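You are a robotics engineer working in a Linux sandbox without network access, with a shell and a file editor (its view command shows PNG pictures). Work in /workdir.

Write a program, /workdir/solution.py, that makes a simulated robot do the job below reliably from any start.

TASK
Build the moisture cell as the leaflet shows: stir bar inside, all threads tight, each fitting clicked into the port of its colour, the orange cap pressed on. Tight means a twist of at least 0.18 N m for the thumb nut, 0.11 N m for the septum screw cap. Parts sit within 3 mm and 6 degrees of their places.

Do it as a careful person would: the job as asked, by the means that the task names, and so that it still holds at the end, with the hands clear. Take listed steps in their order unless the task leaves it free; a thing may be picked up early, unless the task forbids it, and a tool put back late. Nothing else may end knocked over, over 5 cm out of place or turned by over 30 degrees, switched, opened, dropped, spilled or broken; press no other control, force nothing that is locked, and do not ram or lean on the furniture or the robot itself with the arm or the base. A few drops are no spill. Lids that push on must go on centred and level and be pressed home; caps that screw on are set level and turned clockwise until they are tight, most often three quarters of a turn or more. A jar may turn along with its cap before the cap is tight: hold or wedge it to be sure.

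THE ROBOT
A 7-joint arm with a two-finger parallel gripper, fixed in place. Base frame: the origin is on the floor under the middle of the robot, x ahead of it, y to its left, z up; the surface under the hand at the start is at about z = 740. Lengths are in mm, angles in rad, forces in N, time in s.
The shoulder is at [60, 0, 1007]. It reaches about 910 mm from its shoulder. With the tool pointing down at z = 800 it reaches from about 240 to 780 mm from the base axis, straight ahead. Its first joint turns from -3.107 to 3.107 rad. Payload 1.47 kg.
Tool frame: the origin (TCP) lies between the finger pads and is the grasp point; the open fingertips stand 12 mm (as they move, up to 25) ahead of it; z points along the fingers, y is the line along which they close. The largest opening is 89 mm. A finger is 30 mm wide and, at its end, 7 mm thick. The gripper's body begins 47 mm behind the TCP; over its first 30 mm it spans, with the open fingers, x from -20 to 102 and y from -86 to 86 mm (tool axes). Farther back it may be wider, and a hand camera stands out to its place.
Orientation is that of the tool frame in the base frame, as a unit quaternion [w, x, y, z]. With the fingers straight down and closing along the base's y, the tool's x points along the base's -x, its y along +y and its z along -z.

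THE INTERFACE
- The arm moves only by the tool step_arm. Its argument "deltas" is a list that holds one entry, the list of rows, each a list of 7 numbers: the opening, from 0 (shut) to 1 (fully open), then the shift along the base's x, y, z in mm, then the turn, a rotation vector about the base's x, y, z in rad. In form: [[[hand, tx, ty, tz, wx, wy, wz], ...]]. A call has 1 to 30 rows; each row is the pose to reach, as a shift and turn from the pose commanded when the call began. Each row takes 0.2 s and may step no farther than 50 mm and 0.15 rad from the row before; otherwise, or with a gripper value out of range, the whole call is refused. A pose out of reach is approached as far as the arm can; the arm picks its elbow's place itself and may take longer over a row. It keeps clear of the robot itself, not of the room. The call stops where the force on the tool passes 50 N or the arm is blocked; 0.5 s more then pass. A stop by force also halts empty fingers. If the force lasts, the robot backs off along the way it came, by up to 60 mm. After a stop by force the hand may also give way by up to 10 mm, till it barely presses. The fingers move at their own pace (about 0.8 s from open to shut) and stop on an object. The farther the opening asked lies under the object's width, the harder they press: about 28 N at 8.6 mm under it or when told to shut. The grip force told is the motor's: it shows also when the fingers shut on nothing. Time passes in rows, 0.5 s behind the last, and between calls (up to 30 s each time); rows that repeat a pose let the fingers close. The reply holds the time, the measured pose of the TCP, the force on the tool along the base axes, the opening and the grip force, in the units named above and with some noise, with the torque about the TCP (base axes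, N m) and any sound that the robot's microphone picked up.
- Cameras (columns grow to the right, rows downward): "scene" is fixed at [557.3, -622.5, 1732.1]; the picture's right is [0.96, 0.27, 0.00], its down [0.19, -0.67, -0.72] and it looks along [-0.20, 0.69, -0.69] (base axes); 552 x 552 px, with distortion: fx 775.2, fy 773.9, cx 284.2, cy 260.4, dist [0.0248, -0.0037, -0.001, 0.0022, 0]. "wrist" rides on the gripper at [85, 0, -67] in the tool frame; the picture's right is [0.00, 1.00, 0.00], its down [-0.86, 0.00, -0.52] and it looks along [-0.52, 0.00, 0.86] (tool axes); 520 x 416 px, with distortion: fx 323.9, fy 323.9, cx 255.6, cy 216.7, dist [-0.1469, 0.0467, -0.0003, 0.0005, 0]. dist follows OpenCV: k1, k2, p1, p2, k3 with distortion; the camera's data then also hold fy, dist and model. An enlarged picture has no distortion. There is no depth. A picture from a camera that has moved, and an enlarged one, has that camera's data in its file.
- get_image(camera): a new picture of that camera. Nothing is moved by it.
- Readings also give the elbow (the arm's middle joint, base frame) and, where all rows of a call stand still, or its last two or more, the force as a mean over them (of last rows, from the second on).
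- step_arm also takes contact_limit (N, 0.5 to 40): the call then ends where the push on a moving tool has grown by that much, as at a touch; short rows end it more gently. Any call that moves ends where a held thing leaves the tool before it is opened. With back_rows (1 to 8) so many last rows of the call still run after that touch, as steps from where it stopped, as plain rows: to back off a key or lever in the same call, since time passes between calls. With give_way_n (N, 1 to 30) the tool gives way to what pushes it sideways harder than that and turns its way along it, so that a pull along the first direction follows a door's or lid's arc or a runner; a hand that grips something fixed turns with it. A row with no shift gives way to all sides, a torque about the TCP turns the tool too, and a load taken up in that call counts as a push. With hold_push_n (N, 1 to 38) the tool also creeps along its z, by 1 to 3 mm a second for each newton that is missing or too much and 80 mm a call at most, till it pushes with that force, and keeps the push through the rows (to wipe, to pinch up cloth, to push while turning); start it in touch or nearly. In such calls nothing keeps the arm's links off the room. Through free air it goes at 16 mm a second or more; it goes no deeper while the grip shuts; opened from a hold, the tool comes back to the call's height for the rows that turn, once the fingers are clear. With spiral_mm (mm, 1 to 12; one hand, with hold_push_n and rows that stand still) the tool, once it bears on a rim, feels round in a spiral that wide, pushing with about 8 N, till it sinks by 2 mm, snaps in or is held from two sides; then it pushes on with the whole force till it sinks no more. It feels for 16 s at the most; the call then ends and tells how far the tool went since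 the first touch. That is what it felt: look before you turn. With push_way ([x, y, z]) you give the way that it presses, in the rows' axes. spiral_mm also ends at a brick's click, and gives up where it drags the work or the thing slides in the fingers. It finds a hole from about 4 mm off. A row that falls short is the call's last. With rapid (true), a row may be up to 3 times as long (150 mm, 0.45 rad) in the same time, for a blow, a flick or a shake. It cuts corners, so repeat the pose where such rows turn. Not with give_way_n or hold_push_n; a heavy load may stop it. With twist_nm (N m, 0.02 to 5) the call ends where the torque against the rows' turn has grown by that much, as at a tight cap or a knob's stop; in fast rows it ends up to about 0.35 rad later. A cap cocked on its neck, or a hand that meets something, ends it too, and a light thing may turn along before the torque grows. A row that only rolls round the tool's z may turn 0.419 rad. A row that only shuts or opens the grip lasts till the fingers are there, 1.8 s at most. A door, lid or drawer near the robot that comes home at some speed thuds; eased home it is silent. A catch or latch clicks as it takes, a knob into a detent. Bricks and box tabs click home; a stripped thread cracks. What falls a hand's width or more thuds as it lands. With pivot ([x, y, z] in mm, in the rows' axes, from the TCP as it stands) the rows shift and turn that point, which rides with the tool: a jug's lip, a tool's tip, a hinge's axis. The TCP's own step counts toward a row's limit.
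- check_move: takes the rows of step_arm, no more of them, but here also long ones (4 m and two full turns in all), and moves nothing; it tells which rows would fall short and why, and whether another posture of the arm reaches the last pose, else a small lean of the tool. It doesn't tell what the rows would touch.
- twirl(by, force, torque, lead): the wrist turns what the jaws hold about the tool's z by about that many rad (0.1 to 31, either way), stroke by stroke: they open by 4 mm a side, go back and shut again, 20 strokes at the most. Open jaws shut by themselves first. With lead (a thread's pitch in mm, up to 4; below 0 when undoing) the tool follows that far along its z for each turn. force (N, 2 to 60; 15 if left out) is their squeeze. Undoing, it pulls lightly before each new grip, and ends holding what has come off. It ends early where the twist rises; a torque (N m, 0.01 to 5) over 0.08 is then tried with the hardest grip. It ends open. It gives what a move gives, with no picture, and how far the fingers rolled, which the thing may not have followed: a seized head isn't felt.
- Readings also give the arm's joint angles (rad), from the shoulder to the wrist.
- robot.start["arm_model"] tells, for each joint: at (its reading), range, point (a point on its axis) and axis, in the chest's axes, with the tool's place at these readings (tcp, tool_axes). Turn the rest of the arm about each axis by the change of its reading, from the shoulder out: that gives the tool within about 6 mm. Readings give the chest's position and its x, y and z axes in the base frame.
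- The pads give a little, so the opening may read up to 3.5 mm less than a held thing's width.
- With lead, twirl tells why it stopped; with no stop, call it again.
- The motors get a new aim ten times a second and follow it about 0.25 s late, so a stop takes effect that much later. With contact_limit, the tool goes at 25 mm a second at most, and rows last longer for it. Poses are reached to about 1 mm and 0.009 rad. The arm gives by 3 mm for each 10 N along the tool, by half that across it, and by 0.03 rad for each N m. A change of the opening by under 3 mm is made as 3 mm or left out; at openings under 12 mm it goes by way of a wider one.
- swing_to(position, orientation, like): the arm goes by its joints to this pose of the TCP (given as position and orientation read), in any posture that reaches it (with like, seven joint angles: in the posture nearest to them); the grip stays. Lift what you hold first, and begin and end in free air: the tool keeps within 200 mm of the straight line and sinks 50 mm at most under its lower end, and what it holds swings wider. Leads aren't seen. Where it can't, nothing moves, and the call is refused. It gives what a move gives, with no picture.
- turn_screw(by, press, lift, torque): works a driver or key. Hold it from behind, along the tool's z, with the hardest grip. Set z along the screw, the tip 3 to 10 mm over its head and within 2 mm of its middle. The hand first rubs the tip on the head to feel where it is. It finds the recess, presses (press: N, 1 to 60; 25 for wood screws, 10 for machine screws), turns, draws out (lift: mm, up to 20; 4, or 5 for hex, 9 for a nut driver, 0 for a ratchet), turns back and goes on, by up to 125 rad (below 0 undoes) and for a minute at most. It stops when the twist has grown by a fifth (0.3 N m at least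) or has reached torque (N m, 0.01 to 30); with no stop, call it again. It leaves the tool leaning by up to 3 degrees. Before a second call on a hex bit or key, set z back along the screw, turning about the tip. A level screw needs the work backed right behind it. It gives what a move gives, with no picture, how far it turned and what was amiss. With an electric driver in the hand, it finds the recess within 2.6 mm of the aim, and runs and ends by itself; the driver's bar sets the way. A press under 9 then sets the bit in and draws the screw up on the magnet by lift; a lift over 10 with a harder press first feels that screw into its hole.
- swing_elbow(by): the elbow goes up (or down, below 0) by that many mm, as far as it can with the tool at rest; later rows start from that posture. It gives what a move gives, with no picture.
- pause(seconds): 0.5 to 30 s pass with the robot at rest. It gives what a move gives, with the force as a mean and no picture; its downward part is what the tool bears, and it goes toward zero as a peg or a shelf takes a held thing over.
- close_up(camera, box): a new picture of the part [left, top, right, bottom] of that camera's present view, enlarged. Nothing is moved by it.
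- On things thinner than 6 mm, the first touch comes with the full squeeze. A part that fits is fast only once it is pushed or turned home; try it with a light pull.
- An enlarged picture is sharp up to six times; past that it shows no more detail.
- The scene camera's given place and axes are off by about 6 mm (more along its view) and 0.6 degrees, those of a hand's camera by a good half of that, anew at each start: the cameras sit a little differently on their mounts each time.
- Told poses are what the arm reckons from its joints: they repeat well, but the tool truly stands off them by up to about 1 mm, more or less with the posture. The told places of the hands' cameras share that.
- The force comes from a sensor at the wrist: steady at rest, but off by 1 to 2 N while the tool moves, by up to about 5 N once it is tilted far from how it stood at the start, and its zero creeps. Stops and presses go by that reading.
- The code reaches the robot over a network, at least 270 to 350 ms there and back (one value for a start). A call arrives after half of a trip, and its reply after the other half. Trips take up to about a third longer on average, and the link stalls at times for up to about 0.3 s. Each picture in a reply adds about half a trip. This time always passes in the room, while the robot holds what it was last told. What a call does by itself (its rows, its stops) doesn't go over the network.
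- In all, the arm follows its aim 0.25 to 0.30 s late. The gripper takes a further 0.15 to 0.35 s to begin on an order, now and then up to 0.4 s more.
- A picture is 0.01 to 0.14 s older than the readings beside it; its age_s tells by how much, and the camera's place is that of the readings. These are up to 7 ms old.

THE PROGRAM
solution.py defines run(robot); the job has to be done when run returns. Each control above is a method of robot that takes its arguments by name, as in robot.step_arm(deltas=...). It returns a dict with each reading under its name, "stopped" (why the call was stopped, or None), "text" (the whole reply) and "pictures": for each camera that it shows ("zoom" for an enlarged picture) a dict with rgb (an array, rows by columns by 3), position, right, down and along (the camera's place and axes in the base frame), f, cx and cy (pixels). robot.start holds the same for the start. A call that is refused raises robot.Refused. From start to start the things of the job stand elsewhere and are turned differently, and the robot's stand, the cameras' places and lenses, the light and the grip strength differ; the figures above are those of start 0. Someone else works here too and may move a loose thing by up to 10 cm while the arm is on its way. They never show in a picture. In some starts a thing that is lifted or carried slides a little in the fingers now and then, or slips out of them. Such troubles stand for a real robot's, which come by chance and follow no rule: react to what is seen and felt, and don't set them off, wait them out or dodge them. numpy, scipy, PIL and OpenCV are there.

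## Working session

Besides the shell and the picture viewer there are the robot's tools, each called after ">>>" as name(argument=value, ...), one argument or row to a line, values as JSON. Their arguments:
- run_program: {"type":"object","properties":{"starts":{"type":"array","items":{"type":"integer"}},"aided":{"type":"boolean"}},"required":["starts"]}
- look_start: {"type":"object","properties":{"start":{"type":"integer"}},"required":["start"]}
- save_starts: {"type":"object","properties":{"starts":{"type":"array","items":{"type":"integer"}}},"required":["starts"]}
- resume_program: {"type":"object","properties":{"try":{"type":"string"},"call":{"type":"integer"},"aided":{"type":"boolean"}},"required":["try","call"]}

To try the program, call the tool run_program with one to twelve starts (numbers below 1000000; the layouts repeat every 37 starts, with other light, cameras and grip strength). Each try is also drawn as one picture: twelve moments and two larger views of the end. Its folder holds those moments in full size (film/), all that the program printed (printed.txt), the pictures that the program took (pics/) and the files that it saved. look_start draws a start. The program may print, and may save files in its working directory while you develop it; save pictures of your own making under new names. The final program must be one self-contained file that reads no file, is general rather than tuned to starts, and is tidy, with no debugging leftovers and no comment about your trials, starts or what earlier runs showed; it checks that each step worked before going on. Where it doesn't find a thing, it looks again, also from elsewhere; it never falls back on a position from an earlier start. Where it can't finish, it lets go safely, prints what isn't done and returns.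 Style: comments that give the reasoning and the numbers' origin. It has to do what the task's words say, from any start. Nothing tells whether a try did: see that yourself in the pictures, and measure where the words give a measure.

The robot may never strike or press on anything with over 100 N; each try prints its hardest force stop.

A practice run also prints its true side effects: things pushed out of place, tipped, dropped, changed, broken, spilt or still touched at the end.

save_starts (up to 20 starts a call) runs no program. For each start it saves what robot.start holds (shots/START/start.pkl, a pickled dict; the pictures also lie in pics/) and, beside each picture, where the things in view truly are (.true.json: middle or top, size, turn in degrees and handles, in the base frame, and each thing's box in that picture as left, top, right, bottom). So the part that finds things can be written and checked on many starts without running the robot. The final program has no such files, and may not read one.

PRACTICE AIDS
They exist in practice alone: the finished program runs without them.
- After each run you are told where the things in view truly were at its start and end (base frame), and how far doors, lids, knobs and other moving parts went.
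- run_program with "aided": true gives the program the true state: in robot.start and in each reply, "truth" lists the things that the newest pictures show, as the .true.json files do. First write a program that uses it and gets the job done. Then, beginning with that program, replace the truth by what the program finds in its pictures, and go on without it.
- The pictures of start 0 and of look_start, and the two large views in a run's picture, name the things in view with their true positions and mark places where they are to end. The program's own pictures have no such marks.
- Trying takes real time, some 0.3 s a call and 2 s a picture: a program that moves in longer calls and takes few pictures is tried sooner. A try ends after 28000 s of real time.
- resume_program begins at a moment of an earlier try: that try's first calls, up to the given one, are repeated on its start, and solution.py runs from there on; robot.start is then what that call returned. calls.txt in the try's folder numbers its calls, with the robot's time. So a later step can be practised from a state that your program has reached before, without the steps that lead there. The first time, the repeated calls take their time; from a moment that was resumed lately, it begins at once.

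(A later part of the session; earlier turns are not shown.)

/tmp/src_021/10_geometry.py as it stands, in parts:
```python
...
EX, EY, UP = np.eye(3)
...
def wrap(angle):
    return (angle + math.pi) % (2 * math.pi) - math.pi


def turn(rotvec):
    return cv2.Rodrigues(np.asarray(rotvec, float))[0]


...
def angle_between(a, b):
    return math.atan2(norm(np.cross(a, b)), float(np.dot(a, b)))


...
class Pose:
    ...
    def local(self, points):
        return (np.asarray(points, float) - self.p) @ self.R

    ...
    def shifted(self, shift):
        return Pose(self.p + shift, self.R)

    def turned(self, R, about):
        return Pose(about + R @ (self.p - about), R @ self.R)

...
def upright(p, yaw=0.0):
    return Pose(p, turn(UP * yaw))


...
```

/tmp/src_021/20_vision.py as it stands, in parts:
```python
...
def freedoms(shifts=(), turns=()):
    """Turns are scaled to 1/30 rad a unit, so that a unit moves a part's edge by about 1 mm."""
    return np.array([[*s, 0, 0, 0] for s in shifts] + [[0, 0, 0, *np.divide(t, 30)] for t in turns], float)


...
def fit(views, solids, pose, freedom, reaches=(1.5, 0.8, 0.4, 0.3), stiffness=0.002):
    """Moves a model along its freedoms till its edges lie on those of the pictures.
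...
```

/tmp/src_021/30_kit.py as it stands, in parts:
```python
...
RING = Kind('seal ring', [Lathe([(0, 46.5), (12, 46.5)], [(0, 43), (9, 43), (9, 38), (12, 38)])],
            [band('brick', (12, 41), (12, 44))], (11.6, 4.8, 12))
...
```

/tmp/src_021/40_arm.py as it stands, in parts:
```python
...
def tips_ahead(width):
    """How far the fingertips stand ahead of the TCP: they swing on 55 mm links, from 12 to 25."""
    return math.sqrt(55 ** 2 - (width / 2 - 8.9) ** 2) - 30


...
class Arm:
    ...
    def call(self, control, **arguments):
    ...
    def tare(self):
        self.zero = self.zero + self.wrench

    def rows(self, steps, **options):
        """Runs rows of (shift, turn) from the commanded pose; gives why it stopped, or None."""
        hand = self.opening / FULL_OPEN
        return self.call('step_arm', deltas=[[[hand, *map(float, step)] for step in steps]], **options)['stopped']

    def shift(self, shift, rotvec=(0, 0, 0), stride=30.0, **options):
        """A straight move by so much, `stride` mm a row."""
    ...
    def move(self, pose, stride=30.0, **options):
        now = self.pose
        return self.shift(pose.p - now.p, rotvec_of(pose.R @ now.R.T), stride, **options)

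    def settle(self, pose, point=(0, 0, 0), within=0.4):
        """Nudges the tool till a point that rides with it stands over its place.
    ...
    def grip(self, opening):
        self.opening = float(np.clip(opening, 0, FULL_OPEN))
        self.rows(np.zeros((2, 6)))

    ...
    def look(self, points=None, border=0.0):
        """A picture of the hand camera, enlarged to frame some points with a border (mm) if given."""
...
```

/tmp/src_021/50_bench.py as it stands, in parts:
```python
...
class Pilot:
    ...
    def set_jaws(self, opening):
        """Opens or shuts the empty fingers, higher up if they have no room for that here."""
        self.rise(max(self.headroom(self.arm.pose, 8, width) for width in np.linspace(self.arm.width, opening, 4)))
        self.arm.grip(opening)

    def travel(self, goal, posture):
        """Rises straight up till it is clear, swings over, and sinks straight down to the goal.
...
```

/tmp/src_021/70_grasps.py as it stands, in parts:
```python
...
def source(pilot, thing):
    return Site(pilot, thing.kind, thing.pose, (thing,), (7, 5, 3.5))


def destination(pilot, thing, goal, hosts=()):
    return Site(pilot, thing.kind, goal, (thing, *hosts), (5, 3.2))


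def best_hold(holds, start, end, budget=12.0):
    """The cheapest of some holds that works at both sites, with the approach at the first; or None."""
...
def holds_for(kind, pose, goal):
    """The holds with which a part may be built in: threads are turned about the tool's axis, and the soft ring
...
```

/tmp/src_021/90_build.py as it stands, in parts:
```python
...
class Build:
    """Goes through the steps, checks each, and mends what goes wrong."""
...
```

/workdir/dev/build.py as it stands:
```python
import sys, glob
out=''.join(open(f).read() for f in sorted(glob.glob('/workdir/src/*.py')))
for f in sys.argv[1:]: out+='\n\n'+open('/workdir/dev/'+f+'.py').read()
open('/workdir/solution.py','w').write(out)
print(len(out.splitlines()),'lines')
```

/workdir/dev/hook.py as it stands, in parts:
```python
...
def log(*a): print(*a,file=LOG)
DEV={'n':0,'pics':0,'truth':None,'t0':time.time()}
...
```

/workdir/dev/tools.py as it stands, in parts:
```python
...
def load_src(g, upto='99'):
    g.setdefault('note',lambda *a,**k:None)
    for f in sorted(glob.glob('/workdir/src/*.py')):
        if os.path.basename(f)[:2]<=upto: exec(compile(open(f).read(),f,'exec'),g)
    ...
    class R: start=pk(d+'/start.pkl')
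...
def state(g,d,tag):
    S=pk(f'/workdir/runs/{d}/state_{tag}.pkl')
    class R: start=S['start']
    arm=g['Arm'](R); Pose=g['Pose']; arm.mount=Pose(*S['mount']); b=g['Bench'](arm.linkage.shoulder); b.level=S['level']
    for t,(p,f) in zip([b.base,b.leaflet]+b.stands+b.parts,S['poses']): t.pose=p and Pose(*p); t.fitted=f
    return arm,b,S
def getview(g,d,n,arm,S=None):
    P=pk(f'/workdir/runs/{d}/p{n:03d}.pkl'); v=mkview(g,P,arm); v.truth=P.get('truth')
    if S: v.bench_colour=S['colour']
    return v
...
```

View /workdir/v/a.png

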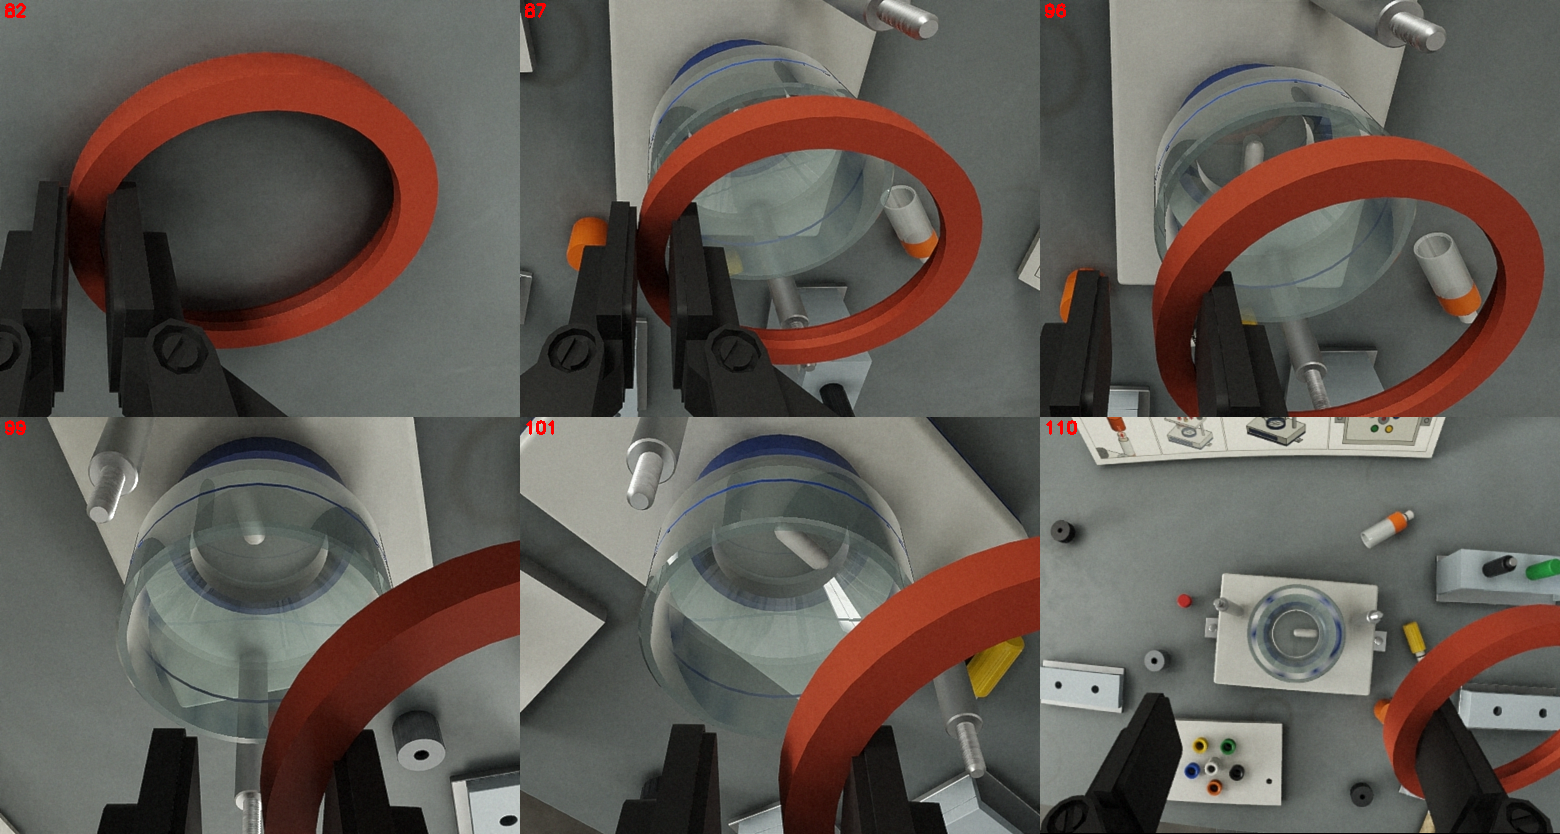

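```bash
cd /workdir; cat > dev/y7.py <<'EOF'
RESUME='021_start16/state_02'
def ring_truth(job,tag):
    arm=job.arm; v=arm.look()
    T=[t for t in DEV['truth'] or [] if t['name']=='seal ring']
    if not T: log('#',tag,'no ring'); return None
    t=T[0]; log('#',tag,'w',arm.width,'in tool',arm.pose.local(t['centre']),'z',t['centre'][2],'tilt',t['tilt'],'rel',round((t['yaw']-math.degrees(arm.pose.yaw))%360,1))
    return t
def experiment(job):
    arm,pilot,hands,bench=job.arm,job.pilot,job.hands,job.bench
    step=job.to_do[0]; thing=step.thing
    end=destination(pilot,thing,step.goal,(step.host,))
    hold,taking=best_hold(holds_for(RING,thing.pose,step.goal),source(pilot,thing),end)
    thing.pose=taking.pose; pilot.set_jaws(taking.opening)
    tool=thing.pose*hold.tool; pilot.travel(tool.shifted(UP*40),taking.posture)
    t=ring_truth(job,'first'); 
    z0=thing.pose.p[2]
    def trial(rel,opening):
        nonlocal t
        pose=upright([*t['centre'][:2],z0],0); y0=(pose*hold.tool).yaw
        pose=upright(pose.p,math.radians(t['yaw']-rel)-y0); tool=pose*hold.tool
        arm.move(tool.shifted(UP*15)); arm.settle(tool.shifted(UP*15),(0,0,0),0.5); arm.move(tool,8); arm.settle(tool,(0,0,0),0.5)
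        arm.grip(opening); arm.shift(UP*20); arm.call('pause',seconds=6)
        ring_truth(job,'held rel %s open %s force %s'%(rel,opening,arm.reading['grip_force']))
        arm.shift(-UP*19,stride=5); arm.grip(21.6); arm.shift(UP*12,stride=2.5); arm.shift(UP*15)
        t=ring_truth(job,'released')
        return t['centre'][2]>z0+12,tool
    def pry(tool):
        nonlocal t
        for name,axis in (('pitch',1),('pitch-',-1)):
            arm.move(tool,8); tip=arm.pose(UP*tips_ahead(21.6))
            for a in (0.12,0.24,0.36):
                arm.move(tool.turned(turn(tool.R[:,1]*a*axis),tip).shifted(UP*(10*a)),5); log('#',name,a,arm.wrench)
            arm.shift(UP*30,stride=5); arm.move(tool.shifted(UP*30))
            t=ring_truth(job,'after '+name)
            if t['centre'][2]<z0+12: return True
        return False
    for rel,opening in TRIALS:
        stuck,tool=trial(rel,opening)
        if stuck and not pry(tool): log('# still stuck'); break
TRIALS=[(225,11),(225,10),(225,8),(225,0),(222,0),(228,0),(219,0),(231,0),(216,0),(234,0),(240,0),(247,0),(210,0)]
def run(robot):
    try: experiment(Build(robot))
    except Exception:
        log(traceback.format_exc()); raise
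EOF
python dev/build.py hook y1 y7
```

```text
2559 lines
```

>>> resume_program(
  try="021_start16",
  call=74,
  aided=true,
)

```text
start 16: the program ran to its end; ended at 450 s after 177 calls; force stops 0; side effects: none; picture: runs/022_start16/film.png
truly, at the start (base frame, mm): glass cell middle [176.0, 798.0, 776.0], turned 55.0 degrees; cell stir bar middle [47.0, 551.0, 744.0], turned -55.0 degrees; seal ring middle [87.0, 700.0, 746.0], turned -15.0 degrees; cell lid middle [273.0, 390.0, 754.0], turned 139.0 degrees; septum middle [371.0, 557.0, 748.0], turned 98.0 degrees; sieve cartridge middle [410.0, 153.0, 748.0], turned -59.0 degrees; thumb nut middle [380.0, 249.0, 748.0], turned -28.0 degrees; thumb nut middle [306.0, 729.0, 748.0], turned 143.0 degrees; septum screw cap middle [301.0, 526.0, 750.0], turned -40.0 degrees; platinum electrode middle [639.0, 365.0, 798.0], turned -42.0 degrees; dosing tip middle [713.0, 298.0, 795.0], turned -42.0 degrees; drain tube middle [676.0, 332.0, 795.0], turned -42.0 degrees; port stopper middle [544.0, 344.0, 748.0], turned 160.0 degrees; drying tube middle [609.0, 469.0, 750.0], turned 70.0 degrees; drying tube cap middle [467.0, 306.0, 753.0], turned -54.0 degrees; septum stand middle [200.0, 568.0, 747.0], turned -45.0 degrees
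truly, at the end (base frame, mm): glass cell middle [444.0, 444.0, 811.0], turned -82.0 degrees; cell stir bar middle [452.0, 438.0, 783.0], turned -134.0 degrees; seal ring middle [89.0, 705.0, 746.0], turned -8.0 degrees; cell lid middle [273.0, 390.0, 754.0], turned 139.0 degrees; septum middle [371.0, 557.0, 748.0], turned 98.0 degrees; sieve cartridge middle [410.0, 153.0, 748.0], turned -59.0 degrees; thumb nut middle [380.0, 249.0, 748.0], turned -28.0 degrees; thumb nut middle [306.0, 729.0, 748.0], turned 143.0 degrees; septum screw cap middle [301.0, 526.0, 750.0], turned -40.0 degrees; platinum electrode middle [639.0, 365.0, 798.0], turned -42.0 degrees; dosing tip middle [713.0, 298.0, 795.0], turned -42.0 degrees; drain tube middle [676.0, 332.0, 795.0], turned -42.0 degrees; port stopper middle [544.0, 344.0, 748.0], turned 160.0 degrees; drying tube middle [609.0, 469.0, 750.0], turned 70.0 degrees; drying tube cap middle [467.0, 306.0, 753.0], turned -54.0 degrees; septum stand middle [200.0, 568.0, 747.0], turned -45.0 degrees
```

```bash
cd /workdir; grep '^#' runs/022_start16/log.txt | cut -c1-200
```

```text
# first w 25.5 in tool [ 0.08 42.23 66.63] z 746.0 tilt 0 rel 225.1
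# held rel 225 open 11 force 0.8 w 10.8 in tool [ 0.61 41.13 30.84] z 761.0 tilt 5 rel 225.1
# released w 21.6 in tool [ 1.41 41.7  52.37] z 746.0 tilt 0 rel 225.1
# held rel 225 open 10 force 0.1 w 9.9 in tool [ 0.95 42.16 45.16] z 746.0 tilt 0 rel 228.6
# released w 21.9 in tool [ 1.56 42.45 68.56] z 746.0 tilt 0 rel 228.6
# held rel 225 open 8 force 16.6 w 10.8 in tool [ 0.16 40.99 25.6 ] z 766.0 tilt 0 rel 224.1
# released w 21.9 in tool [ 1.06 41.08 53.03] z 746.0 tilt 0 rel 224.1
# held rel 225 open 0 force 27.3 w 10.8 in tool [ 0.4  41.26 25.07] z 766.0 tilt 0 rel 225.2
# released w 21.9 in tool [-0.1  41.99 53.27] z 746.0 tilt 0 rel 226.2
# held rel 222 open 0 force 27.9 w 11.1 in tool [-0.37 41.05 25.27] z 766.0 tilt 1 rel 221.1
# released w 21.3 in tool [-0.15 41.66 53.97] z 746.0 tilt 0 rel 221.1
# held rel 228 open 0 force 27.5 w 11.1 in tool [-0.35 41.6  24.9 ] z 766.0 tilt 1 rel 229.0
# released w 21.3 in tool [ 0.91 41.51 53.26] z 746.0 tilt 0 rel 229.0
# held rel 219 open 0 force 27.8 w 11.1 in tool [-0.31 40.81 26.03] z 766.0 tilt 0 rel 219.9
# released w 21.3 in tool [-0.07 40.91 53.43] z 746.0 tilt 0 rel 219.9
# held rel 231 open 0 force 27.9 w 11.1 in tool [ 0.24 40.63 25.74] z 766.0 tilt 0 rel 231.3
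# released w 21.3 in tool [ 0.7  40.89 52.81] z 746.0 tilt 0 rel 231.3
# held rel 216 open 0 force 27.8 w 11.1 in tool [ 0.64 41.38 24.37] z 767.0 tilt 1 rel 215.1
# released w 21.6 in tool [ 0.3  40.98 53.07] z 746.0 tilt 0 rel 216.1
# held rel 234 open 0 force 28.1 w 11.1 in tool [-0.11 40.52 26.5 ] z 765.0 tilt 0 rel 234.1
# released w 21.3 in tool [ 0.74 41.14 53.93] z 746.0 tilt 0 rel 234.0
# held rel 240 open 0 force 27.8 w 11.1 in tool [ 0.05 41.45 25.55] z 766.0 tilt 0 rel 238.6
# released w 21.3 in tool [ 0.2  35.79 53.86] z 746.0 tilt 0 rel 240.6
# held rel 247 open 0 force 28.1 w 10.8 in tool [ 0.02 41.51 24.91] z 767.0 tilt 0 rel 247.2
# released w 21.6 in tool [-1.21 44.52 52.61] z 746.0 tilt 0 rel 249.2
# held rel 210 open 0 force 27.5 w 11.1 in tool [-0.03 40.73 25.05] z 768.0 tilt 0 rel 209.9
# released w 21.3 in tool [-0.32 41.12 53.4 ] z 746.0 tilt 0 rel 208.9
```

```bash
cd /workdir; cat > dev/y8.py <<'EOF'
def experiment(job):
    arm,pilot,hands,bench=job.arm,job.pilot,job.hands,job.bench
    DEV['n']=95; arm.opening=21.6
    step=job.to_do[0]; thing=step.thing
    end=destination(pilot,thing,step.goal,(step.host,))
    hold,taking=best_hold(holds_for(RING,thing.pose,step.goal),source(pilot,thing),end)
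    tool=taking.pose*hold.tool; z0=taking.pose.p[2]; thing.pose=None
    ring_truth(job,'first')
    pilot.travel(tool.shifted(UP*40),taking.posture)
    ring_truth(job,'over bench')
    def check(name):
        arm.shift(UP*12,stride=2.5); arm.move(tool.shifted(UP*30))
        t=ring_truth(job,'after '+name)
        return t['centre'][2]<z0+12
    def down():
        arm.move(tool.shifted(UP*10)); arm.tare(); arm.move(tool,4); log('# down',arm.wrench); ring_truth(job,'down')
    def pitch(s):
        down(); tip=arm.pose(UP*tips_ahead(21.6))
        for a in (0.1,0.2,0.3,0.4):
            arm.move(tool.turned(turn(tool.R[:,1]*a*s),tip).shifted(UP*(12*a)),5); log('# pitch',a,arm.wrench)
        ring_truth(job,'pitched')
    def deep():
        down(); arm.shift(-UP*5.5,stride=2); log('# deep',arm.wrench); ring_truth(job,'deep')
    def regrip():
        down(); arm.grip(0); ring_truth(job,'regripped'); arm.grip(21.6)
    for name,act in (('plain',down),('pitch',lambda:pitch(1)),('deep',deep),('regrip',regrip),('pitch-',lambda:pitch(-1))):
        act()
        if check(name): break
EOF
python dev/build.py hook y1 y7 y8
```

```text
2589 lines
```

>>> resume_program(
  try="021_start16",
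  call=95,
  aided=true,
)

```text
start 16: the program ran to its end; ended at 242 s after 48 calls; force stops 0; side effects: none; picture: runs/023_start16/film.png
truly, at the start (base frame, mm): glass cell middle [176.0, 798.0, 776.0], turned 55.0 degrees; cell stir bar middle [47.0, 551.0, 744.0], turned -55.0 degrees; seal ring middle [87.0, 700.0, 746.0], turned -15.0 degrees; cell lid middle [273.0, 390.0, 754.0], turned 139.0 degrees; septum middle [371.0, 557.0, 748.0], turned 98.0 degrees; sieve cartridge middle [410.0, 153.0, 748.0], turned -59.0 degrees; thumb nut middle [380.0, 249.0, 748.0], turned -28.0 degrees; thumb nut middle [306.0, 729.0, 748.0], turned 143.0 degrees; septum screw cap middle [301.0, 526.0, 750.0], turned -40.0 degrees; platinum electrode middle [639.0, 365.0, 798.0], turned -42.0 degrees; dosing tip middle [713.0, 298.0, 795.0], turned -42.0 degrees; drain tube middle [676.0, 332.0, 795.0], turned -42.0 degrees; port stopper middle [544.0, 344.0, 748.0], turned 160.0 degrees; drying tube middle [609.0, 469.0, 750.0], turned 70.0 degrees; drying tube cap middle [467.0, 306.0, 753.0], turned -54.0 degrees; septum stand middle [200.0, 568.0, 747.0], turned -45.0 degrees
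truly, at the end (base frame, mm): glass cell middle [444.0, 444.0, 811.0], turned -82.0 degrees; seal ring middle [443.0, 444.0, 844.0], turned -1.0 degrees; cell lid middle [273.0, 390.0, 754.0], turned 139.0 degrees; septum middle [371.0, 557.0, 748.0], turned 98.0 degrees; sieve cartridge middle [410.0, 153.0, 748.0], turned -59.0 degrees; thumb nut middle [380.0, 249.0, 748.0], turned -28.0 degrees; thumb nut middle [306.0, 729.0, 748.0], turned 143.0 degrees; septum screw cap middle [301.0, 526.0, 750.0], turned -40.0 degrees; platinum electrode middle [639.0, 365.0, 798.0], turned -42.0 degrees; dosing tip middle [713.0, 298.0, 795.0], turned -42.0 degrees; drain tube middle [676.0, 332.0, 795.0], turned -42.0 degrees; port stopper middle [544.0, 344.0, 748.0], turned 160.0 degrees; drying tube middle [609.0, 469.0, 750.0], turned 70.0 degrees; drying tube cap middle [467.0, 306.0, 753.0], turned -54.0 degrees; septum stand middle [200.0, 568.0, 747.0], turned -45.0 degrees
```

```bash
cd /workdir; grep -A8 -E '^#|Trace' runs/023_start16/log.txt | grep -vE '^[0-9]' | cut -c1-200
```

```text
# first w 21.6 in tool [-0.35 41.02 67.84] z 844.0 tilt 0 rel 223.7
# over bench w 21.6 in tool [-399.24  224.13  -32.39] z 844.0 tilt 0 rel 239.3
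# down [ 0.    0.1   0.7  -0.01  0.01  0.  ]
# down w 21.6 in tool [-399.42  223.68  -68.89] z 844.0 tilt 0 rel 239.2
# after plain w 21.6 in tool [-398.25  223.79  -46.38] z 844.0 tilt 0 rel 239.3
# down [ 0.   -0.1   0.3   0.02  0.01  0.  ]
# down w 21.6 in tool [-398.8   223.15  -72.5 ] z 844.0 tilt 0 rel 239.3
# pitch 0.1 [-0.4   0.    0.2   0.   -0.05  0.  ]
# pitch 0.2 [-0.8   0.    0.3  -0.01 -0.09  0.  ]
# pitch 0.3 [-0.1  -0.1   0.1   0.02 -0.02  0.01]
# pitch 0.4 [-0.1  -0.1   0.    0.03  0.01  0.01]
# pitched w 21.6 in tool [-331.18  223.79 -216.96] z 844.0 tilt 0 rel 239.3
# after pitch w 21.6 in tool [-397.87  223.81  -39.56] z 844.0 tilt 0 rel 239.3
# down [-0.2  -0.1   0.1   0.03 -0.02  0.  ]
# down w 21.6 in tool [-399.25  224.01  -72.01] z 844.0 tilt 0 rel 239.3
# deep [0.   0.   0.1  0.01 0.   0.01]
# deep w 21.6 in tool [-398.89  224.01  -76.81] z 844.0 tilt 0 rel 239.3
# after deep w 21.6 in tool [-397.7   223.43  -44.21] z 844.0 tilt 0 rel 239.2
# down [-0.4  -0.5  -0.1   0.05 -0.04  0.  ]
# down w 21.6 in tool [-399.53  223.9   -69.78] z 844.0 tilt 0 rel 239.3
# regripped w 0.0 in tool [-401.43  220.38  -69.69] z 844.0 tilt 0 rel 238.7
# after regrip w 21.9 in tool [-399.97  223.97  -44.52] z 844.0 tilt 0 rel 239.2
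# down [-0.1  -0.2  -0.2   0.02 -0.02  0.  ]
# down w 21.9 in tool [-398.99  223.76  -68.77] z 844.0 tilt 0 rel 239.2
# pitch 0.1 [ 0.   -0.1  -0.4   0.01  0.    0.  ]
# pitch 0.2 [-0.1   0.1  -0.4  -0.03 -0.01 -0.01]
# pitch 0.3 [-0.1   0.1  -0.3  -0.04 -0.03  0.  ]
# pitch 0.4 [ 0.    0.2  -0.4  -0.04 -0.03 -0.01]
# pitched w 21.9 in tool [-410.41  222.64    8.4 ] z 844.0 tilt 0 rel 238.8
# after pitch- w 21.9 in tool [-400.93  222.49  -40.17] z 844.0 tilt 0 rel 239.0
```

```bash
cd /workdir; cat > dev/y8.py <<'EOF'
def experiment(job):
    arm,pilot,hands,bench=job.arm,job.pilot,job.hands,job.bench
    step=job.to_do[0]; thing=step.thing
    end=destination(pilot,thing,step.goal,(step.host,))
    hold,taking=best_hold(holds_for(RING,thing.pose,step.goal),source(pilot,thing),end)
    thing.pose=taking.pose; pilot.set_jaws(taking.opening)
    tool=thing.pose*hold.tool; pilot.travel(tool.shifted(UP*40),taking.posture)
    t=ring_truth(job,'first'); z0=thing.pose.p[2]; home=thing.pose.p.copy()
    def trial(rel,opening):
        nonlocal t,tool
        pose=upright([*t['centre'][:2],z0],0); y0=(pose*hold.tool).yaw
        now=arm.pose.yaw
        yaw=min((math.radians(t['yaw']-rel+22.5*k) for k in range(-32,32)),key=lambda y:abs(wrap(y-math.radians(120))))
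        pose=upright(pose.p,yaw-y0); tool=pose*hold.tool
        arm.move(tool.shifted(UP*15)); arm.settle(tool.shifted(UP*15),(0,0,0),0.5); arm.move(tool,8); arm.settle(tool,(0,0,0),0.5)
        arm.grip(opening); f=arm.reading['grip_force']
        arm.rows([[0,0,z,0,0,0] for z in (30,60,100,140,140,140,100,60,30,30,60,100,140,140,140,100,60,30,20,20)])
        arm.call('pause',seconds=3)
        ring_truth(job,'held rel %s open %s force %s'%(rel,opening,f))
        tool=tool.shifted((home-pose.p)*[1,1,0])
        arm.move(tool.shifted(UP*3),8); arm.grip(21.6); arm.shift(UP*12,stride=2.5); arm.shift(UP*15)
        t=ring_truth(job,'released')
        return t['centre'][2]>z0+12
    def check(name):
        nonlocal t
        arm.shift(UP*12,stride=2.5); arm.move(tool.shifted(UP*30))
        t=ring_truth(job,'after '+name)
        return t['centre'][2]<z0+12
    def down():
        arm.move(tool.shifted(UP*10)); arm.tare(); arm.move(tool,4); log('# down',arm.wrench); ring_truth(job,'down')
    def pitch(s):
        down(); tip=arm.pose(UP*tips_ahead(21.6))
        for a in (0.1,0.2,0.3,0.4):
            arm.move(tool.turned(turn(tool.R[:,1]*a*s),tip).shifted(UP*(12*a)),5); log('# pitch',a,arm.wrench)
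        ring_truth(job,'pitched')
    def deep():
        down(); arm.shift(-UP*5.5,stride=2); log('# deep',arm.wrench); ring_truth(job,'deep')
    def regrip():
        down(); arm.grip(0); ring_truth(job,'regripped'); arm.grip(21.6)
    for rel,opening in [(r,o) for _ in range(3) for r in (0,0.7,-0.7) for o in (0,8)]:
        if trial(rel,opening):
            log('# STUCK')
            for name,act in (('plain',down),('pitch',lambda:pitch(1)),('deep',deep),('regrip',regrip),('pitch-',lambda:pitch(-1))):
                act()
                if check(name): break
            else: return
EOF
python dev/build.py hook y1 y7 y8
```

```text
2607 lines
```

>>> resume_program(
  try="021_start16",
  call=74,
  aided=true,
)

```text
start 16: the program ran to its end; ended at 571 s after 251 calls; force stops 0; side effects: none; picture: runs/024_start16/film.png
truly, at the start (base frame, mm): glass cell middle [176.0, 798.0, 776.0], turned 55.0 degrees; cell stir bar middle [47.0, 551.0, 744.0], turned -55.0 degrees; seal ring middle [87.0, 700.0, 746.0], turned -15.0 degrees; cell lid middle [273.0, 390.0, 754.0], turned 139.0 degrees; septum middle [371.0, 557.0, 748.0], turned 98.0 degrees; sieve cartridge middle [410.0, 153.0, 748.0], turned -59.0 degrees; thumb nut middle [380.0, 249.0, 748.0], turned -28.0 degrees; thumb nut middle [306.0, 729.0, 748.0], turned 143.0 degrees; septum screw cap middle [301.0, 526.0, 750.0], turned -40.0 degrees; platinum electrode middle [639.0, 365.0, 798.0], turned -42.0 degrees; dosing tip middle [713.0, 298.0, 795.0], turned -42.0 degrees; drain tube middle [676.0, 332.0, 795.0], turned -42.0 degrees; port stopper middle [544.0, 344.0, 748.0], turned 160.0 degrees; drying tube middle [609.0, 469.0, 750.0], turned 70.0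 degrees; drying tube cap middle [467.0, 306.0, 753.0], turned -54.0 degrees; septum stand middle [200.0, 568.0, 747.0], turned -45.0 degrees
truly, at the end (base frame, mm): glass cell middle [444.0, 444.0, 811.0], turned -82.0 degrees; cell stir bar middle [452.0, 438.0, 783.0], turned -134.0 degrees; seal ring middle [86.0, 700.0, 746.0], turned -6.0 degrees; cell lid middle [273.0, 390.0, 754.0], turned 139.0 degrees; septum middle [371.0, 557.0, 748.0], turned 98.0 degrees; sieve cartridge middle [410.0, 153.0, 748.0], turned -59.0 degrees; thumb nut middle [380.0, 249.0, 748.0], turned -28.0 degrees; thumb nut middle [306.0, 729.0, 748.0], turned 143.0 degrees; septum screw cap middle [301.0, 526.0, 750.0], turned -40.0 degrees; platinum electrode middle [639.0, 365.0, 798.0], turned -42.0 degrees; dosing tip middle [713.0, 298.0, 795.0], turned -42.0 degrees; drain tube middle [676.0, 332.0, 795.0], turned -42.0 degrees; port stopper middle [544.0, 344.0, 748.0], turned 160.0 degrees; drying tube middle [609.0, 469.0, 750.0], turned 70.0 degrees; drying tube cap middle [467.0, 306.0, 753.0], turned -54.0 degrees; septum stand middle [200.0, 568.0, 747.0], turned -45.0 degrees
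```

```bash
cd /workdir; grep -A8 -E '^#|Trace' runs/024_start16/log.txt | grep -vE '^[0-9]|^--' | cut -c1-200
```

```text
# first w 25.5 in tool [-0.07 41.18 65.74] z 746.0 tilt 0 rel 225.3
# held rel 0 open 0 force 27.5 w 10.8 in tool [ 0.08 41.33 26.06] z 766.0 tilt 0 rel 224.3
# released w 21.6 in tool [ 0.87 47.22 54.77] z 746.0 tilt 0 rel 225.7
# held rel 0 open 8 force 16.5 w 10.8 in tool [ 0.03 41.49 25.75] z 766.0 tilt 0 rel 225.8
# released w 21.3 in tool [ 1.16 41.56 54.85] z 746.0 tilt 0 rel 225.8
# held rel 0.7 open 0 force 28.0 w 10.8 in tool [ 0.57 41.72 25.91] z 766.0 tilt 0 rel 225.8
# released w 21.9 in tool [ 0.18 41.71 55.26] z 746.0 tilt 0 rel 225.8
# held rel 0.7 open 8 force 16.8 w 10.8 in tool [ 0.43 41.08 25.73] z 766.0 tilt 0 rel 226.3
# released w 21.3 in tool [ 1.11 40.94 55.99] z 746.0 tilt 0 rel 226.8
# held rel -0.7 open 0 force 28.2 w 10.8 in tool [ 0.04 41.18 25.56] z 766.0 tilt 0 rel 223.3
# released w 21.9 in tool [ 0.16 36.71 54.24] z 746.0 tilt 0 rel 223.3
# held rel -0.7 open 8 force 15.9 w 10.8 in tool [-0.47 41.45 24.99] z 767.0 tilt 1 rel 225.2
# released w 21.9 in tool [ 0.68 46.4  54.77] z 746.0 tilt 0 rel 226.2
# held rel 0 open 0 force 27.6 w 10.8 in tool [ 0.15 41.85 26.03] z 766.0 tilt 0 rel 223.8
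# released w 21.9 in tool [ 0.31 40.88 55.46] z 746.0 tilt 0 rel 223.9
# held rel 0 open 8 force 16.1 w 10.8 in tool [-0.11 41.32 26.18] z 766.0 tilt 0 rel 226.0
# released w 21.3 in tool [ 0.86 41.6  54.85] z 746.0 tilt 0 rel 226.0
# held rel 0.7 open 0 force 28.1 w 10.8 in tool [ 0.73 41.21 25.86] z 766.0 tilt 0 rel 226.5
# released w 21.9 in tool [ 0.91 41.63 55.49] z 746.0 tilt 0 rel 226.0
# held rel 0.7 open 8 force 16.4 w 10.8 in tool [ 0.71 41.04 26.04] z 766.0 tilt 0 rel 226.7
# released w 21.3 in tool [ 0.34 40.85 55.3 ] z 746.0 tilt 0 rel 226.7
# held rel -0.7 open 0 force 27.8 w 10.8 in tool [ 0.12 41.96 25.97] z 766.0 tilt 0 rel 225.0
# released w 21.6 in tool [ 0.65 46.46 55.08] z 746.0 tilt 0 rel 225.5
# held rel -0.7 open 8 force 16.9 w 10.8 in tool [-0.16 41.25 25.85] z 766.0 tilt 0 rel 225.3
# released w 21.9 in tool [ 0.35 46.64 56.18] z 746.0 tilt 0 rel 224.2
# held rel 0 open 0 force 27.7 w 10.8 in tool [ 0.28 41.82 25.27] z 766.0 tilt 0 rel 225.3
# released w 21.6 in tool [ 0.1  47.42 25.24] z 776.0 tilt 1 rel 224.9
# STUCK
# down [ 0.3   0.3   0.2  -0.04  0.06  0.  ]
# down w 21.6 in tool [ 0.04 47.8  25.8 ] z 746.0 tilt 0 rel 224.9
# after plain w 21.6 in tool [-0.89 46.95 26.  ] z 775.0 tilt 0 rel 224.4
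# down [ 0.5   0.2   1.   -0.01 -0.01 -0.01]
# down w 21.9 in tool [-0.04 46.38 25.4 ] z 746.0 tilt 0 rel 224.9
# pitch 0.1 [-0.    0.1   0.   -0.01 -0.02  0.01]
# pitch 0.2 [-0.2   0.2   0.1  -0.02 -0.05  0.01]
# pitch 0.3 [-0.3  -0.1   0.1   0.01 -0.07  0.  ]
# pitch 0.4 [-0.2   0.   -0.1   0.02 -0.01  0.03]
# pitched w 21.6 in tool [-3.24 45.34 30.07] z 746.0 tilt 0 rel 223.5
# after pitch w 21.6 in tool [ 0.38 43.72 56.24] z 746.0 tilt 0 rel 224.0
# held rel 0 open 8 force 16.7 w 10.8 in tool [ 0.23 41.79 24.78] z 767.0 tilt 0 rel 226.0
# released w 21.3 in tool [ 0.94 40.8  55.11] z 746.0 tilt 0 rel 225.0
# held rel 0.7 open 0 force 27.9 w 10.8 in tool [-0.14 41.96 25.46] z 766.0 tilt 1 rel 226.9
# released w 21.9 in tool [ 0.33 41.58 55.9 ] z 746.0 tilt 0 rel 226.5
# held rel 0.7 open 8 force 16.8 w 10.8 in tool [-0.37 41.51 25.67] z 767.0 tilt 0 rel 226.4
# released w 21.3 in tool [-0.63 40.74 55.74] z 746.0 tilt 0 rel 226.7
# held rel -0.7 open 0 force 27.6 w 10.8 in tool [-0.16 41.7  26.04] z 766.0 tilt 0 rel 224.2
# released w 21.9 in tool [ 0.34 40.76 55.64] z 746.0 tilt 0 rel 224.2
# held rel -0.7 open 8 force 15.8 w 10.8 in tool [ 0.02 41.6  25.45] z 766.0 tilt 0 rel 226.2
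# released w 21.3 in tool [ 0.88 41.05 54.98] z 746.0 tilt 0 rel 226.2
```

```bash
cd /workdir/dev; cat > t56.py <<'EOF'
import glob,re,numpy as np
for d in sorted(glob.glob('/workdir/runs/02[01]_start*')):
    cur=None;n=0
    for l in open(d+'/log.txt'):
        if l[:1].isdigit(): n=int(l.split()[0])
        if l.startswith('# inspect'): cur=l.split('[')[0][10:]
        if l.startswith('# in hand'):
            a=re.findall(r'\[([^\]]*)\]',l); p=np.array(a[0].split(),float); r=np.array(a[1].split(),float); s=float(l.split()[-1])
            if s<0.47 or np.abs(p).max()>2.5 and np.abs(r).max()<0.06 or (cur.startswith('seal') and np.abs(p).max()>1.2): print(d[-11:],n,cur,p,r,s)
EOF
python t56.py
```

```text
020_start18 110 glass cell  [-0.19  0.11  0.77] [-0. -0. -0.] 0.44
020_start39 185 orange cap  [ 0. -0.  0.] [-0.  0. -0.] 0.0
020_start39 318 electrode  [-0.28  0.16  4.09] [ 0.   -0.05  0.  ] 0.53
020_start39 323 electrode  [ 0.01 -0.04  5.88] [-0.   -0.09 -0.  ] 0.4
020_start42 34 seal ring  [-0.72  0.88 -1.34] [-0.01  0.   -0.  ] 0.87
020_start42 56 seal ring  [-0.32  0.88 -1.21] [-0.01  0.   -0.  ] 0.88
/021_start1 40 port stopper  [0. 0. 0.] [-0.  0.  0.] 0.0
/021_start1 59 port stopper  [0. 0. 0.] [-0. -0.  0.] 0.0
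/021_start1 63 port stopper  [ 0.25 -0.04 -0.17] [ 0.  0. -0.] 0.42
/021_start1 104 stir bar  [-0.34 -0.46  2.71] [-0.  0. -0.] 0.65
021_start12 151 seal ring  [-2.06  1.3  -3.16] [-0.02 -0.08 -0.04] 0.57
021_start12 154 seal ring  [-2.34  1.54 -3.23] [-0.03 -0.05 -0.05] 0.63
021_start12 179 seal ring  [0.62 0.13 1.9 ] [ 0.01  0.01 -0.  ] 0.76
021_start15 464 drain tube  [0.73 0.11 2.65] [-0.    0.03  0.  ] 0.69
021_start16 87 seal ring  [-0.69  0.22 -1.11] [0.01 0.02 0.  ] 0.37
021_start18 332 orange cap  [ 0.28 -0.34 -0.11] [-0.   -0.01 -0.  ] 0.4
021_start18 368 dosing tip  [ 0.22 -0.31  3.93] [-0.  0. -0.] 0.6
021_start37 33 glass cell  [-0.6  -0.05  0.24] [ 0.   -0.01  0.  ] 0.46
021_start37 142 lid  [-0.23 -0.13  3.1 ] [ 0.01 -0.01  0.01] 0.68
021_start37 268 drying tube  [0.97 0.61 5.28] [0.   0.09 0.  ] 0.24
021_start37 457 electrode  [0.2  0.2  0.52] [ 0.    0.01 -0.  ] 0.43
021_start43 67 stir bar  [-0.97 -0.15  8.08] [-0.  -0.1  0. ] 0.29
021_start43 79 stir bar  [-0.39 -0.72  2.58] [-0.  0. -0.] 0.42
021_start44 61 stir bar  [-0.54  0.52  2.6 ] [0. 0. 0.] 0.63
```

```bash
cd /workdir/dev; cat > t57.py <<'EOF'
from tools import *
load_src(globals())
def test(d,n,y=41.0):
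    arm,b,S=state(globals(),d,'02'); v=getview(globals(),d,n,arm,S)
    T=[t for t in v.truth or [] if t['name']=='seal ring'][0]
    tc=v.tool.local(T['centre']); y=math.copysign(y,tc[1])
    pose=upright(v.tool([0,y,25.3])-UP*6); x,yy,z=v.tool.R.T
    moves=freedoms([x,yy,z],[x,yy,z]); out=[]
    t0=time.time()
    for slide,swing in itertools.product((0,3,7,-3,-7),(0,0.1,-0.1)):
        guess=pose.turned(turn(yy*swing),v.tool(UP*15)).shifted(-UP*slide)
        found,share=fit([v],RING.solids,guess,moves,(2,1.2,0.7,0.4,0.3),(0.3,1,0.3,0.3,0.3,0.3))
        out.append((round(share,2),slide,swing,v.tool.local(found(RING.middle)),round(math.degrees(angle_between(found.axis,UP)),1)))
    out.sort(key=lambda o:-o[0]); print(d,n,'truth',tc,T['tilt'],out[:2],time.time()-t0)
test('021_start16',87); test('021_start16',82); test('021_start16',96,46.4);test('021_start16',99,46.4); test('021_start12',154); test('021_start12',179)
EOF
python t57.py; grep -n -A32 'plan seal' ../runs/021_start12/log.txt | cut -c1-220 | head -90
```

```text
021_start16 87 truth [-0.35 41.71 20.31] 3 [(0.85, -7, 0, array([ 0.14, 41.23, 20.16]), 2.8), (0.54, -3, 0, array([ 0.05, 41.03, 21.86]), 1.7)] 0.5401401519775391
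021_start16 82 truth [ 0.05 41.28 25.32] 0 [(0.81, 0, 0, array([ 0.19, 41.03, 25.22]), 0.1), (0.81, 3, -0.1, array([ 0.11, 41.11, 25.36]), 0.0)] 0.5373828411102295
021_start16 96 truth [ 0.36 46.95 23.49] 5 [(0.86, 0, 0, array([ 0.01, 46.25, 24.76]), 4.5), (0.86, 0, 0.1, array([ 0.02, 46.24, 24.76]), 4.5)] 0.4892730712890625
021_start16 99 truth [ 0.19 46.25 25.01] 9 [(0.92, 0, -0.1, array([-0.19, 46.41, 25.24]), 8.4), (0.62, -3, -0.1, array([ 0.31, 46.26, 23.08]), 8.7)] 0.3589932918548584
021_start12 154 truth [-15.63  42.16  22.61] 0 [(0.16, 7, -0.1, array([-7.75, 41.17, 28.61]), 6.2), (0.08, 3, -0.1, array([-4.28, 41.21, 26.68]), 6.1)] 0.5477817058563232
021_start12 179 truth [-0.71 41.19 28.84] 0 [(0.76, 3, 0, array([ 0.14, 41.18, 28.4 ]), 0.3), (0.46, 0, 0, array([ 0.59, 41.01, 26.14]), 1.8)] 0.5295977592468262
194:# plan seal ring None
195-# park seal ring
196-140 step_arm (2, array([0.29, 0.  , 0.  , 0.  , 0.  , 0.  , 0.  ]), {}) t 279.0 p [542.7, 348.7, 925.3] F [0.55, 0.44, -0.05] T [-0.04, 0.08, 0.06] w 25.7 0.1 4.3s
197-141 swing_to {} t 280.9 p [543.2, 348.9, 995.6] F [0.2, 0.3, -0.3] T [-0.02, 0.03, 0.03] w 25.7 0.0 q [0.389, 0.571, 0.058, 1.229, 0.473, 1.541, -1.981] dq 0.01 4.1s
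198-142 swing_to {} t 283.1 p [587.4, 502.2, 920.8] F [0.0, 0.2, 0.4] T [-0.04, 0.0, 0.0] w 25.7 0.1 q [0.67, 0.672, 0.077, 1.368, 0.173, 0.717, -0.962] dq 0.02 4.8s
199-143 swing_to {} t 286.1 p [464.8, 688.3, 943.2] F [-0.4, 0.7, 0.6] T [-0.12, 0.01, -0.09] w 25.7 0.1 q [0.99, 0.766, 0.056, 1.513, -0.038, -0.117, -0.012] dq 0.05 6.0s
200-144 swing_to {} t 288.3 p [465.1, 688.5, 803.7] F [-0.2, 0.5, 0.4] T [-0.09, 0.0, -0.06] w 25.7 0.0 q [1.0, 1.066, 0.044, 1.422, -0.04, -0.326, -0.017] dq 0.04 5.0s
201-145 close_up None
202-# inspect seal ring [ 1.53 -1.11  0.  ] 0.87 0.77
203-146 step_arm (1, array([  0.29,  12.89,  21.  , -17.09,   0.  ,  -0.  ,   0.  ]), {}) t 290.0 p [478.1, 710.2, 788.5] F [-0.1, 0.8, 0.8] T [-0.14, 0.03, -0.06] w 25.7 0.1 2.4s
204-147 step_arm (1, array([ 0.29, -0.09, -0.77, -1.96,  0.  ,  0.  ,  0.  ]), {}) t 291.1 p [477.4, 709.6, 784.6] F [0.1, 0.3, 0.4] T [-0.06, 0.03, -0.01] w 25.7 0.0 2.1s
205-148 step_arm (3, array([  0.29,  -0.  ,  -0.  , -12.99,   0.  ,   0.  ,   0.  ]), {'contact_limit': 4.0}) t 292.6 p [477.3, 709.3, 772.0] F [0.1, 0.5, 0.3] T [-0.07, 0.02, -0.02] w 25.7 0.1 2.8s
206-149 step_arm (1, array([ 0.29,  0.37,  0.06, -0.03,  0.  ,  0.  ,  0.  ]), {}) t 293.7 p [477.3, 709.2, 771.8] F [0.2, 0.5, 0.5] T [-0.1, 0.05, -0.01] w 25.7 0.1 2.3s
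207-150 step_arm (2, array([0., 0., 0., 0., 0., 0., 0.]), {}) t 295.4 p [477.3, 709.2, 772.0] F [0.17, 0.41, 0.59] T [-0.06, 0.03, -0.01] w 8.3 28.0 4.8s
208-151 close_up None
209-# in hand [-2.06  1.3  -3.16] [-0.02 -0.08 -0.04] 0.57
210-152 step_arm (1, array([ 0.,  0.,  0., 30.,  0.,  0.,  0.]), {}) t 297.3 p [477.3, 708.8, 802.0] F [0.1, 0.5, 0.4] T [-0.09, 0.05, -0.03] w 8.3 27.0 5.9s
211-153 swing_to {} t 300.2 p [117.0, 638.1, 797.5] F [0.0, 0.7, -0.2] T [-0.06, 0.01, 0.0] w 8.3 28.1 q [1.367, 0.752, 0.044, 2.147, -0.213, -0.738, 0.024] dq 0.03 11.2s
212-154 close_up None
213-# in hand [-2.34  1.54 -3.23] [-0.03 -0.05 -0.05] 0.63
214-155 step_arm (2, array([  0.  ,  -0.58,   2.12, -17.51,   0.05,   0.06,   0.  ]), {}) t 302.3 p [116.2, 639.6, 779.3] F [0.1, 1.1, 0.0] T [-0.12, 0.02, 0.02] w 8.3 27.7 5.5s
215-156 step_arm (1, array([0.  , 0.02, 0.32, 0.24, 0.  , 0.  , 0.  ]), {}) t 304.1 p [116.1, 640.3, 779.3] F [0.1, 0.9, 0.1] T [-0.11, 0.01, 0.01] w 8.3 28.4 7.3s
216-157 step_arm (4, array([ 0., -0., -0., -9.,  0.,  0.,  0.]), {'contact_limit': 4.0}) t 305.8 p [115.8, 639.8, 771.4] F [0.0, 0.9, 2.0] T [-0.13, 0.03, 0.04] w 8.8 27.7 5.5s
217-158 step_arm (2, array([0.24, 0.  , 0.  , 0.  , 0.  , 0.  , 0.  ]), {}) t 307.5 p [115.9, 640.1, 770.6] F [0.19, 0.74, 0.75] T [-0.07, 0.0, 0.01] w 21.6 0.1 4.2s
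218-159 step_arm (5, array([ 0.24,  0.  ,  0.  , 12.  ,  0.  ,  0.  ,  0.  ]), {}) t 309.4 p [115.9, 640.2, 782.3] F [0.4, 1.0, 0.0] T [-0.07, 0.03, 0.05] w 21.6 0.2 3.6s
219-160 step_arm (1, array([ 0.24,  0.  ,  0.  , 30.  ,  0.  ,  0.  ,  0.  ]), {}) t 310.5 p [115.7, 639.6, 812.2] F [0.2, 0.9, 0.3] T [-0.08, 0.02, 0.03] w 21.6 0.0 1.9s
220-161 swing_to {} t 313.7 p [455.0, 529.1, 902.7] F [-0.3, 0.1, 0.2] T [-0.02, -0.02, -0.03] w 21.6 0.1 q [0.901, 0.405, 0.037, 1.984, 0.106, 0.127, -0.565] dq 0.04 6.0s
221-162 swing_to {} t 316.6 p [515.0, 335.2, 1065.1] F [0.2, 0.3, 0.1] T [-0.05, 0.03, 0.02] w 21.6 0.0 q [0.501, 0.061, -0.023, 1.822, 0.539, 1.026, -1.257] dq 0.02 6.1s
222-163 swing_to {} t 318.0 p [514.5, 335.7, 925.2] F [0.4, 0.3, 0.3] T [-0.06, 0.05, 0.03] w 21.6 0.1 q [0.492, 0.195, 0.023, 2.04, 0.7, 0.724, -1.489] dq 0.02 2.7s
223-164 close_up None
224-# bar [ 5.12 -7.41  0.  ] 0.76 0.52
225:# plan seal ring (np.float64(2.8), np.float64(3.4755552764437514e-10), array([ 0.,  0., -1.]), array([ 0. , 40.7,  6.8]))
226-165 step_arm (2, array([0.29, 0.  , 0.  , 0.  , 0.  , 0.  , 0.  ]), {}) t 320.4 p [514.4, 335.6, 925.3] F [0.33, 0.38, 0.2] T [-0.07, 0.04, 0.03] w 25.7 0.0 3.9s
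227-166 swing_to {} t 322.1 p [350.3, 518.0, 906.2] F [0.1, 0.4, 0.1] T [-0.05, 0.03, 0.02] w 25.7 0.1 q [0.927, 0.386, 0.056, 1.761, 0.325, 0.897, -1.461] dq 0.05 4.0s
228-167 swing_to {} t 323.8 p [146.3, 613.9, 885.7] F [0.3, 0.0, 0.3] T [0.01, 0.04, 0.01] w 25.7 0.0 q [1.445, 0.583, -0.019, 1.471, 0.012, 1.091, -1.473] dq 0.02 3.5s
229-168 swing_to {} t 325.0 p [146.8, 613.1, 816.2] F [0.0, 0.0, 0.1] T [0.0, -0.01, 0.01] w 25.7 0.1 q [1.433, 0.667, -0.002, 1.543, 0.0, 0.934, -1.47] dq 0.00 2.0s
230-169 close_up None
231-# inspect seal ring [ 0.7  -1.38  0.  ] 0.81 0.73
232-170 step_arm (1, array([  0.29,   0.61,  -1.17, -29.51,   0.  ,   0.  ,  -0.  ]), {}) t 326.7 p [147.2, 612.7, 787.8] F [0.4, -0.1, 0.3] T [0.03, 0.07, 0.01] w 25.7 0.0 2.8s
233-171 step_arm (1, array([ 0.29,  0.08, -0.4 , -0.56,  0.  ,  0.  ,  0.  ]), {}) t 327.8 p [147.3, 612.3, 785.7] F [0.2, -0.2, 0.3] T [0.03, 0.03, 0.01] w 25.7 0.0 2.2s
234-172 step_arm (3, array([  0.29,  -0.  ,  -0.  , -14.01,   0.  ,   0.  ,   0.  ]), {'contact_limit': 4.0}) t 329.3 p [147.3, 612.1, 771.8] F [0.3, 0.1, 0.5] T [0.0, 0.04, 0.01] w 25.7 0.0 2.7s
235-173 step_arm (2, array([0., 0., 0., 0., 0., 0., 0.]), {}) t 331.2 p [147.3, 612.1, 772.0] F [0.19, 0.06, 0.62] T [-0.01, 0.03, 0.01] w 10.9 28.6 5.5s
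236-174 close_up None
237-# in hand [ 0.48  0.39 -0.56] [-0.  0.  0.] 0.88
238-175 step_arm (1, array([ 0.,  0.,  0., 30.,  0.,  0.,  0.]), {}) t 333.2 p [146.8, 611.9, 802.5] F [0.1, -0.1, -0.1] T [0.02, 0.0, 0.01] w 10.9 28.0 7.1s
239-176 swing_to {} t 335.9 p [479.8, 394.0, 993.7] F [-0.1, -0.1, -0.2] T [0.01, -0.01, 0.0] w 10.9 28.1 q [0.745, 0.347, 0.009, 1.515, -0.002, 1.278, -0.291] dq 0.01 10.8s
240-177 swing_to {} t 338.0 p [479.3, 394.0, 925.2] F [0.2, -0.3, 0.0] T [0.06, 0.02, 0.01] w 10.9 28.2 q [0.742, 0.389, 0.016, 1.653, -0.009, 1.103, -0.288] dq 0.02 7.2s
241-178 step_arm (2, array([  0.  ,   0.26,  -0.14, -31.2 ,   0.  ,   0.  ,  -0.  ]), {}) t 339.3 p [479.7, 394.3, 893.8] F [0.1, -0.2, 0.2] T [0.04, 0.02, 0.0] w 10.9 28.0 3.9s
242-179 close_up None
243-# in hand [0.62 0.13 1.9 ] [ 0.01  0.01 -0.  ] 0.76
244-# sight glass cell [0.59 0.37 0.08] 0.53
245-180 step_arm (1, array([ 0.  ,  0.02, -0.48, -9.89, -0.  ,  0.  , -0.  ]), {}) t 341.2 p [480.1, 393.2, 883.2] F [0.1, -0.3, 0.0] T [0.06, 0.03, 0.02] w 10.9 27.6 4.7s
246-181 step_arm (1, array([ 0.  , -0.13,  0.28,  0.43,  0.  ,  0.  ,  0.  ]), {}) t 342.3 p [479.9, 393.1, 883.2] F [0.3, -0.6, -0.1] T [0.1, 0.05, 0.01] w 10.9 28.3 3.6s
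247-182 step_arm (1, array([ 0.  , -0.03,  0.19,  0.3 ,  0.  ,  0.  ,  0.  ]), {}) t 343.4 p [479.6, 394.0, 884.3] F [0.1, -0.1, -0.4] T [0.02, 0.01, 0.0] w 10.9 27.7 3.1s
248-183 step_arm (6, array([  0. ,  -0. ,  -0. , -14.2,   0. ,   0. ,   0. ]), {'contact_limit': 4.0}) t 345.9 p [479.7, 394.4, 872.4] F [0.2, 0.0, 0.9] T [-0.04, -0.02, 0.01] w 10.9 27.9 stopped in row 6: the force on t
249-# touch 0.37 [ 0.1   0.1   1.3  -0.06 -0.03  0.01]
250-184 step_arm (2, array([0.24, 0.  , 0.  , 0.  , 0.  , 0.  , 0.  ]), {}) t 347.6 p [480.0, 393.7, 872.0] F [-0.38, 0.36, 0.77] T [0.0, -0.02, 0.01] w 21.6 0.1 7.8s
251-185 step_arm (5, array([ 0.24,  0.  ,  0.  , 12.  ,  0.  ,  0.  ,  0.  ]), {}) t 349.4 p [480.2, 394.0, 884.2] F [-0.3, -0.2, 0.0] T [0.03, -0.04, 0.0] w 21.6 0.1 3.4s
252-186 step_arm (1, array([ 0.24,  0.  ,  0.  , 30.  ,  0.  ,  0.  ,  0.  ]), {}) t 351.3 p [479.9, 393.3, 913.4] F [-0.2, -0.1, 0.3] T [0.02, -0.04, 0.0] w 21.6 0.0 3.1s
253-187 close_up None
254-# sight glass cell [ 0.47 -0.26  0.09] 0.59
255-# on cell seal ring [-0.38 -0.14  0.34] [0.74 0.74 0.44 0.09 0.05]
256-truth [('seal ring', array([  0.45,  -0.06, 103.53]), 0)]
257-=== STATE 03 call 187
```

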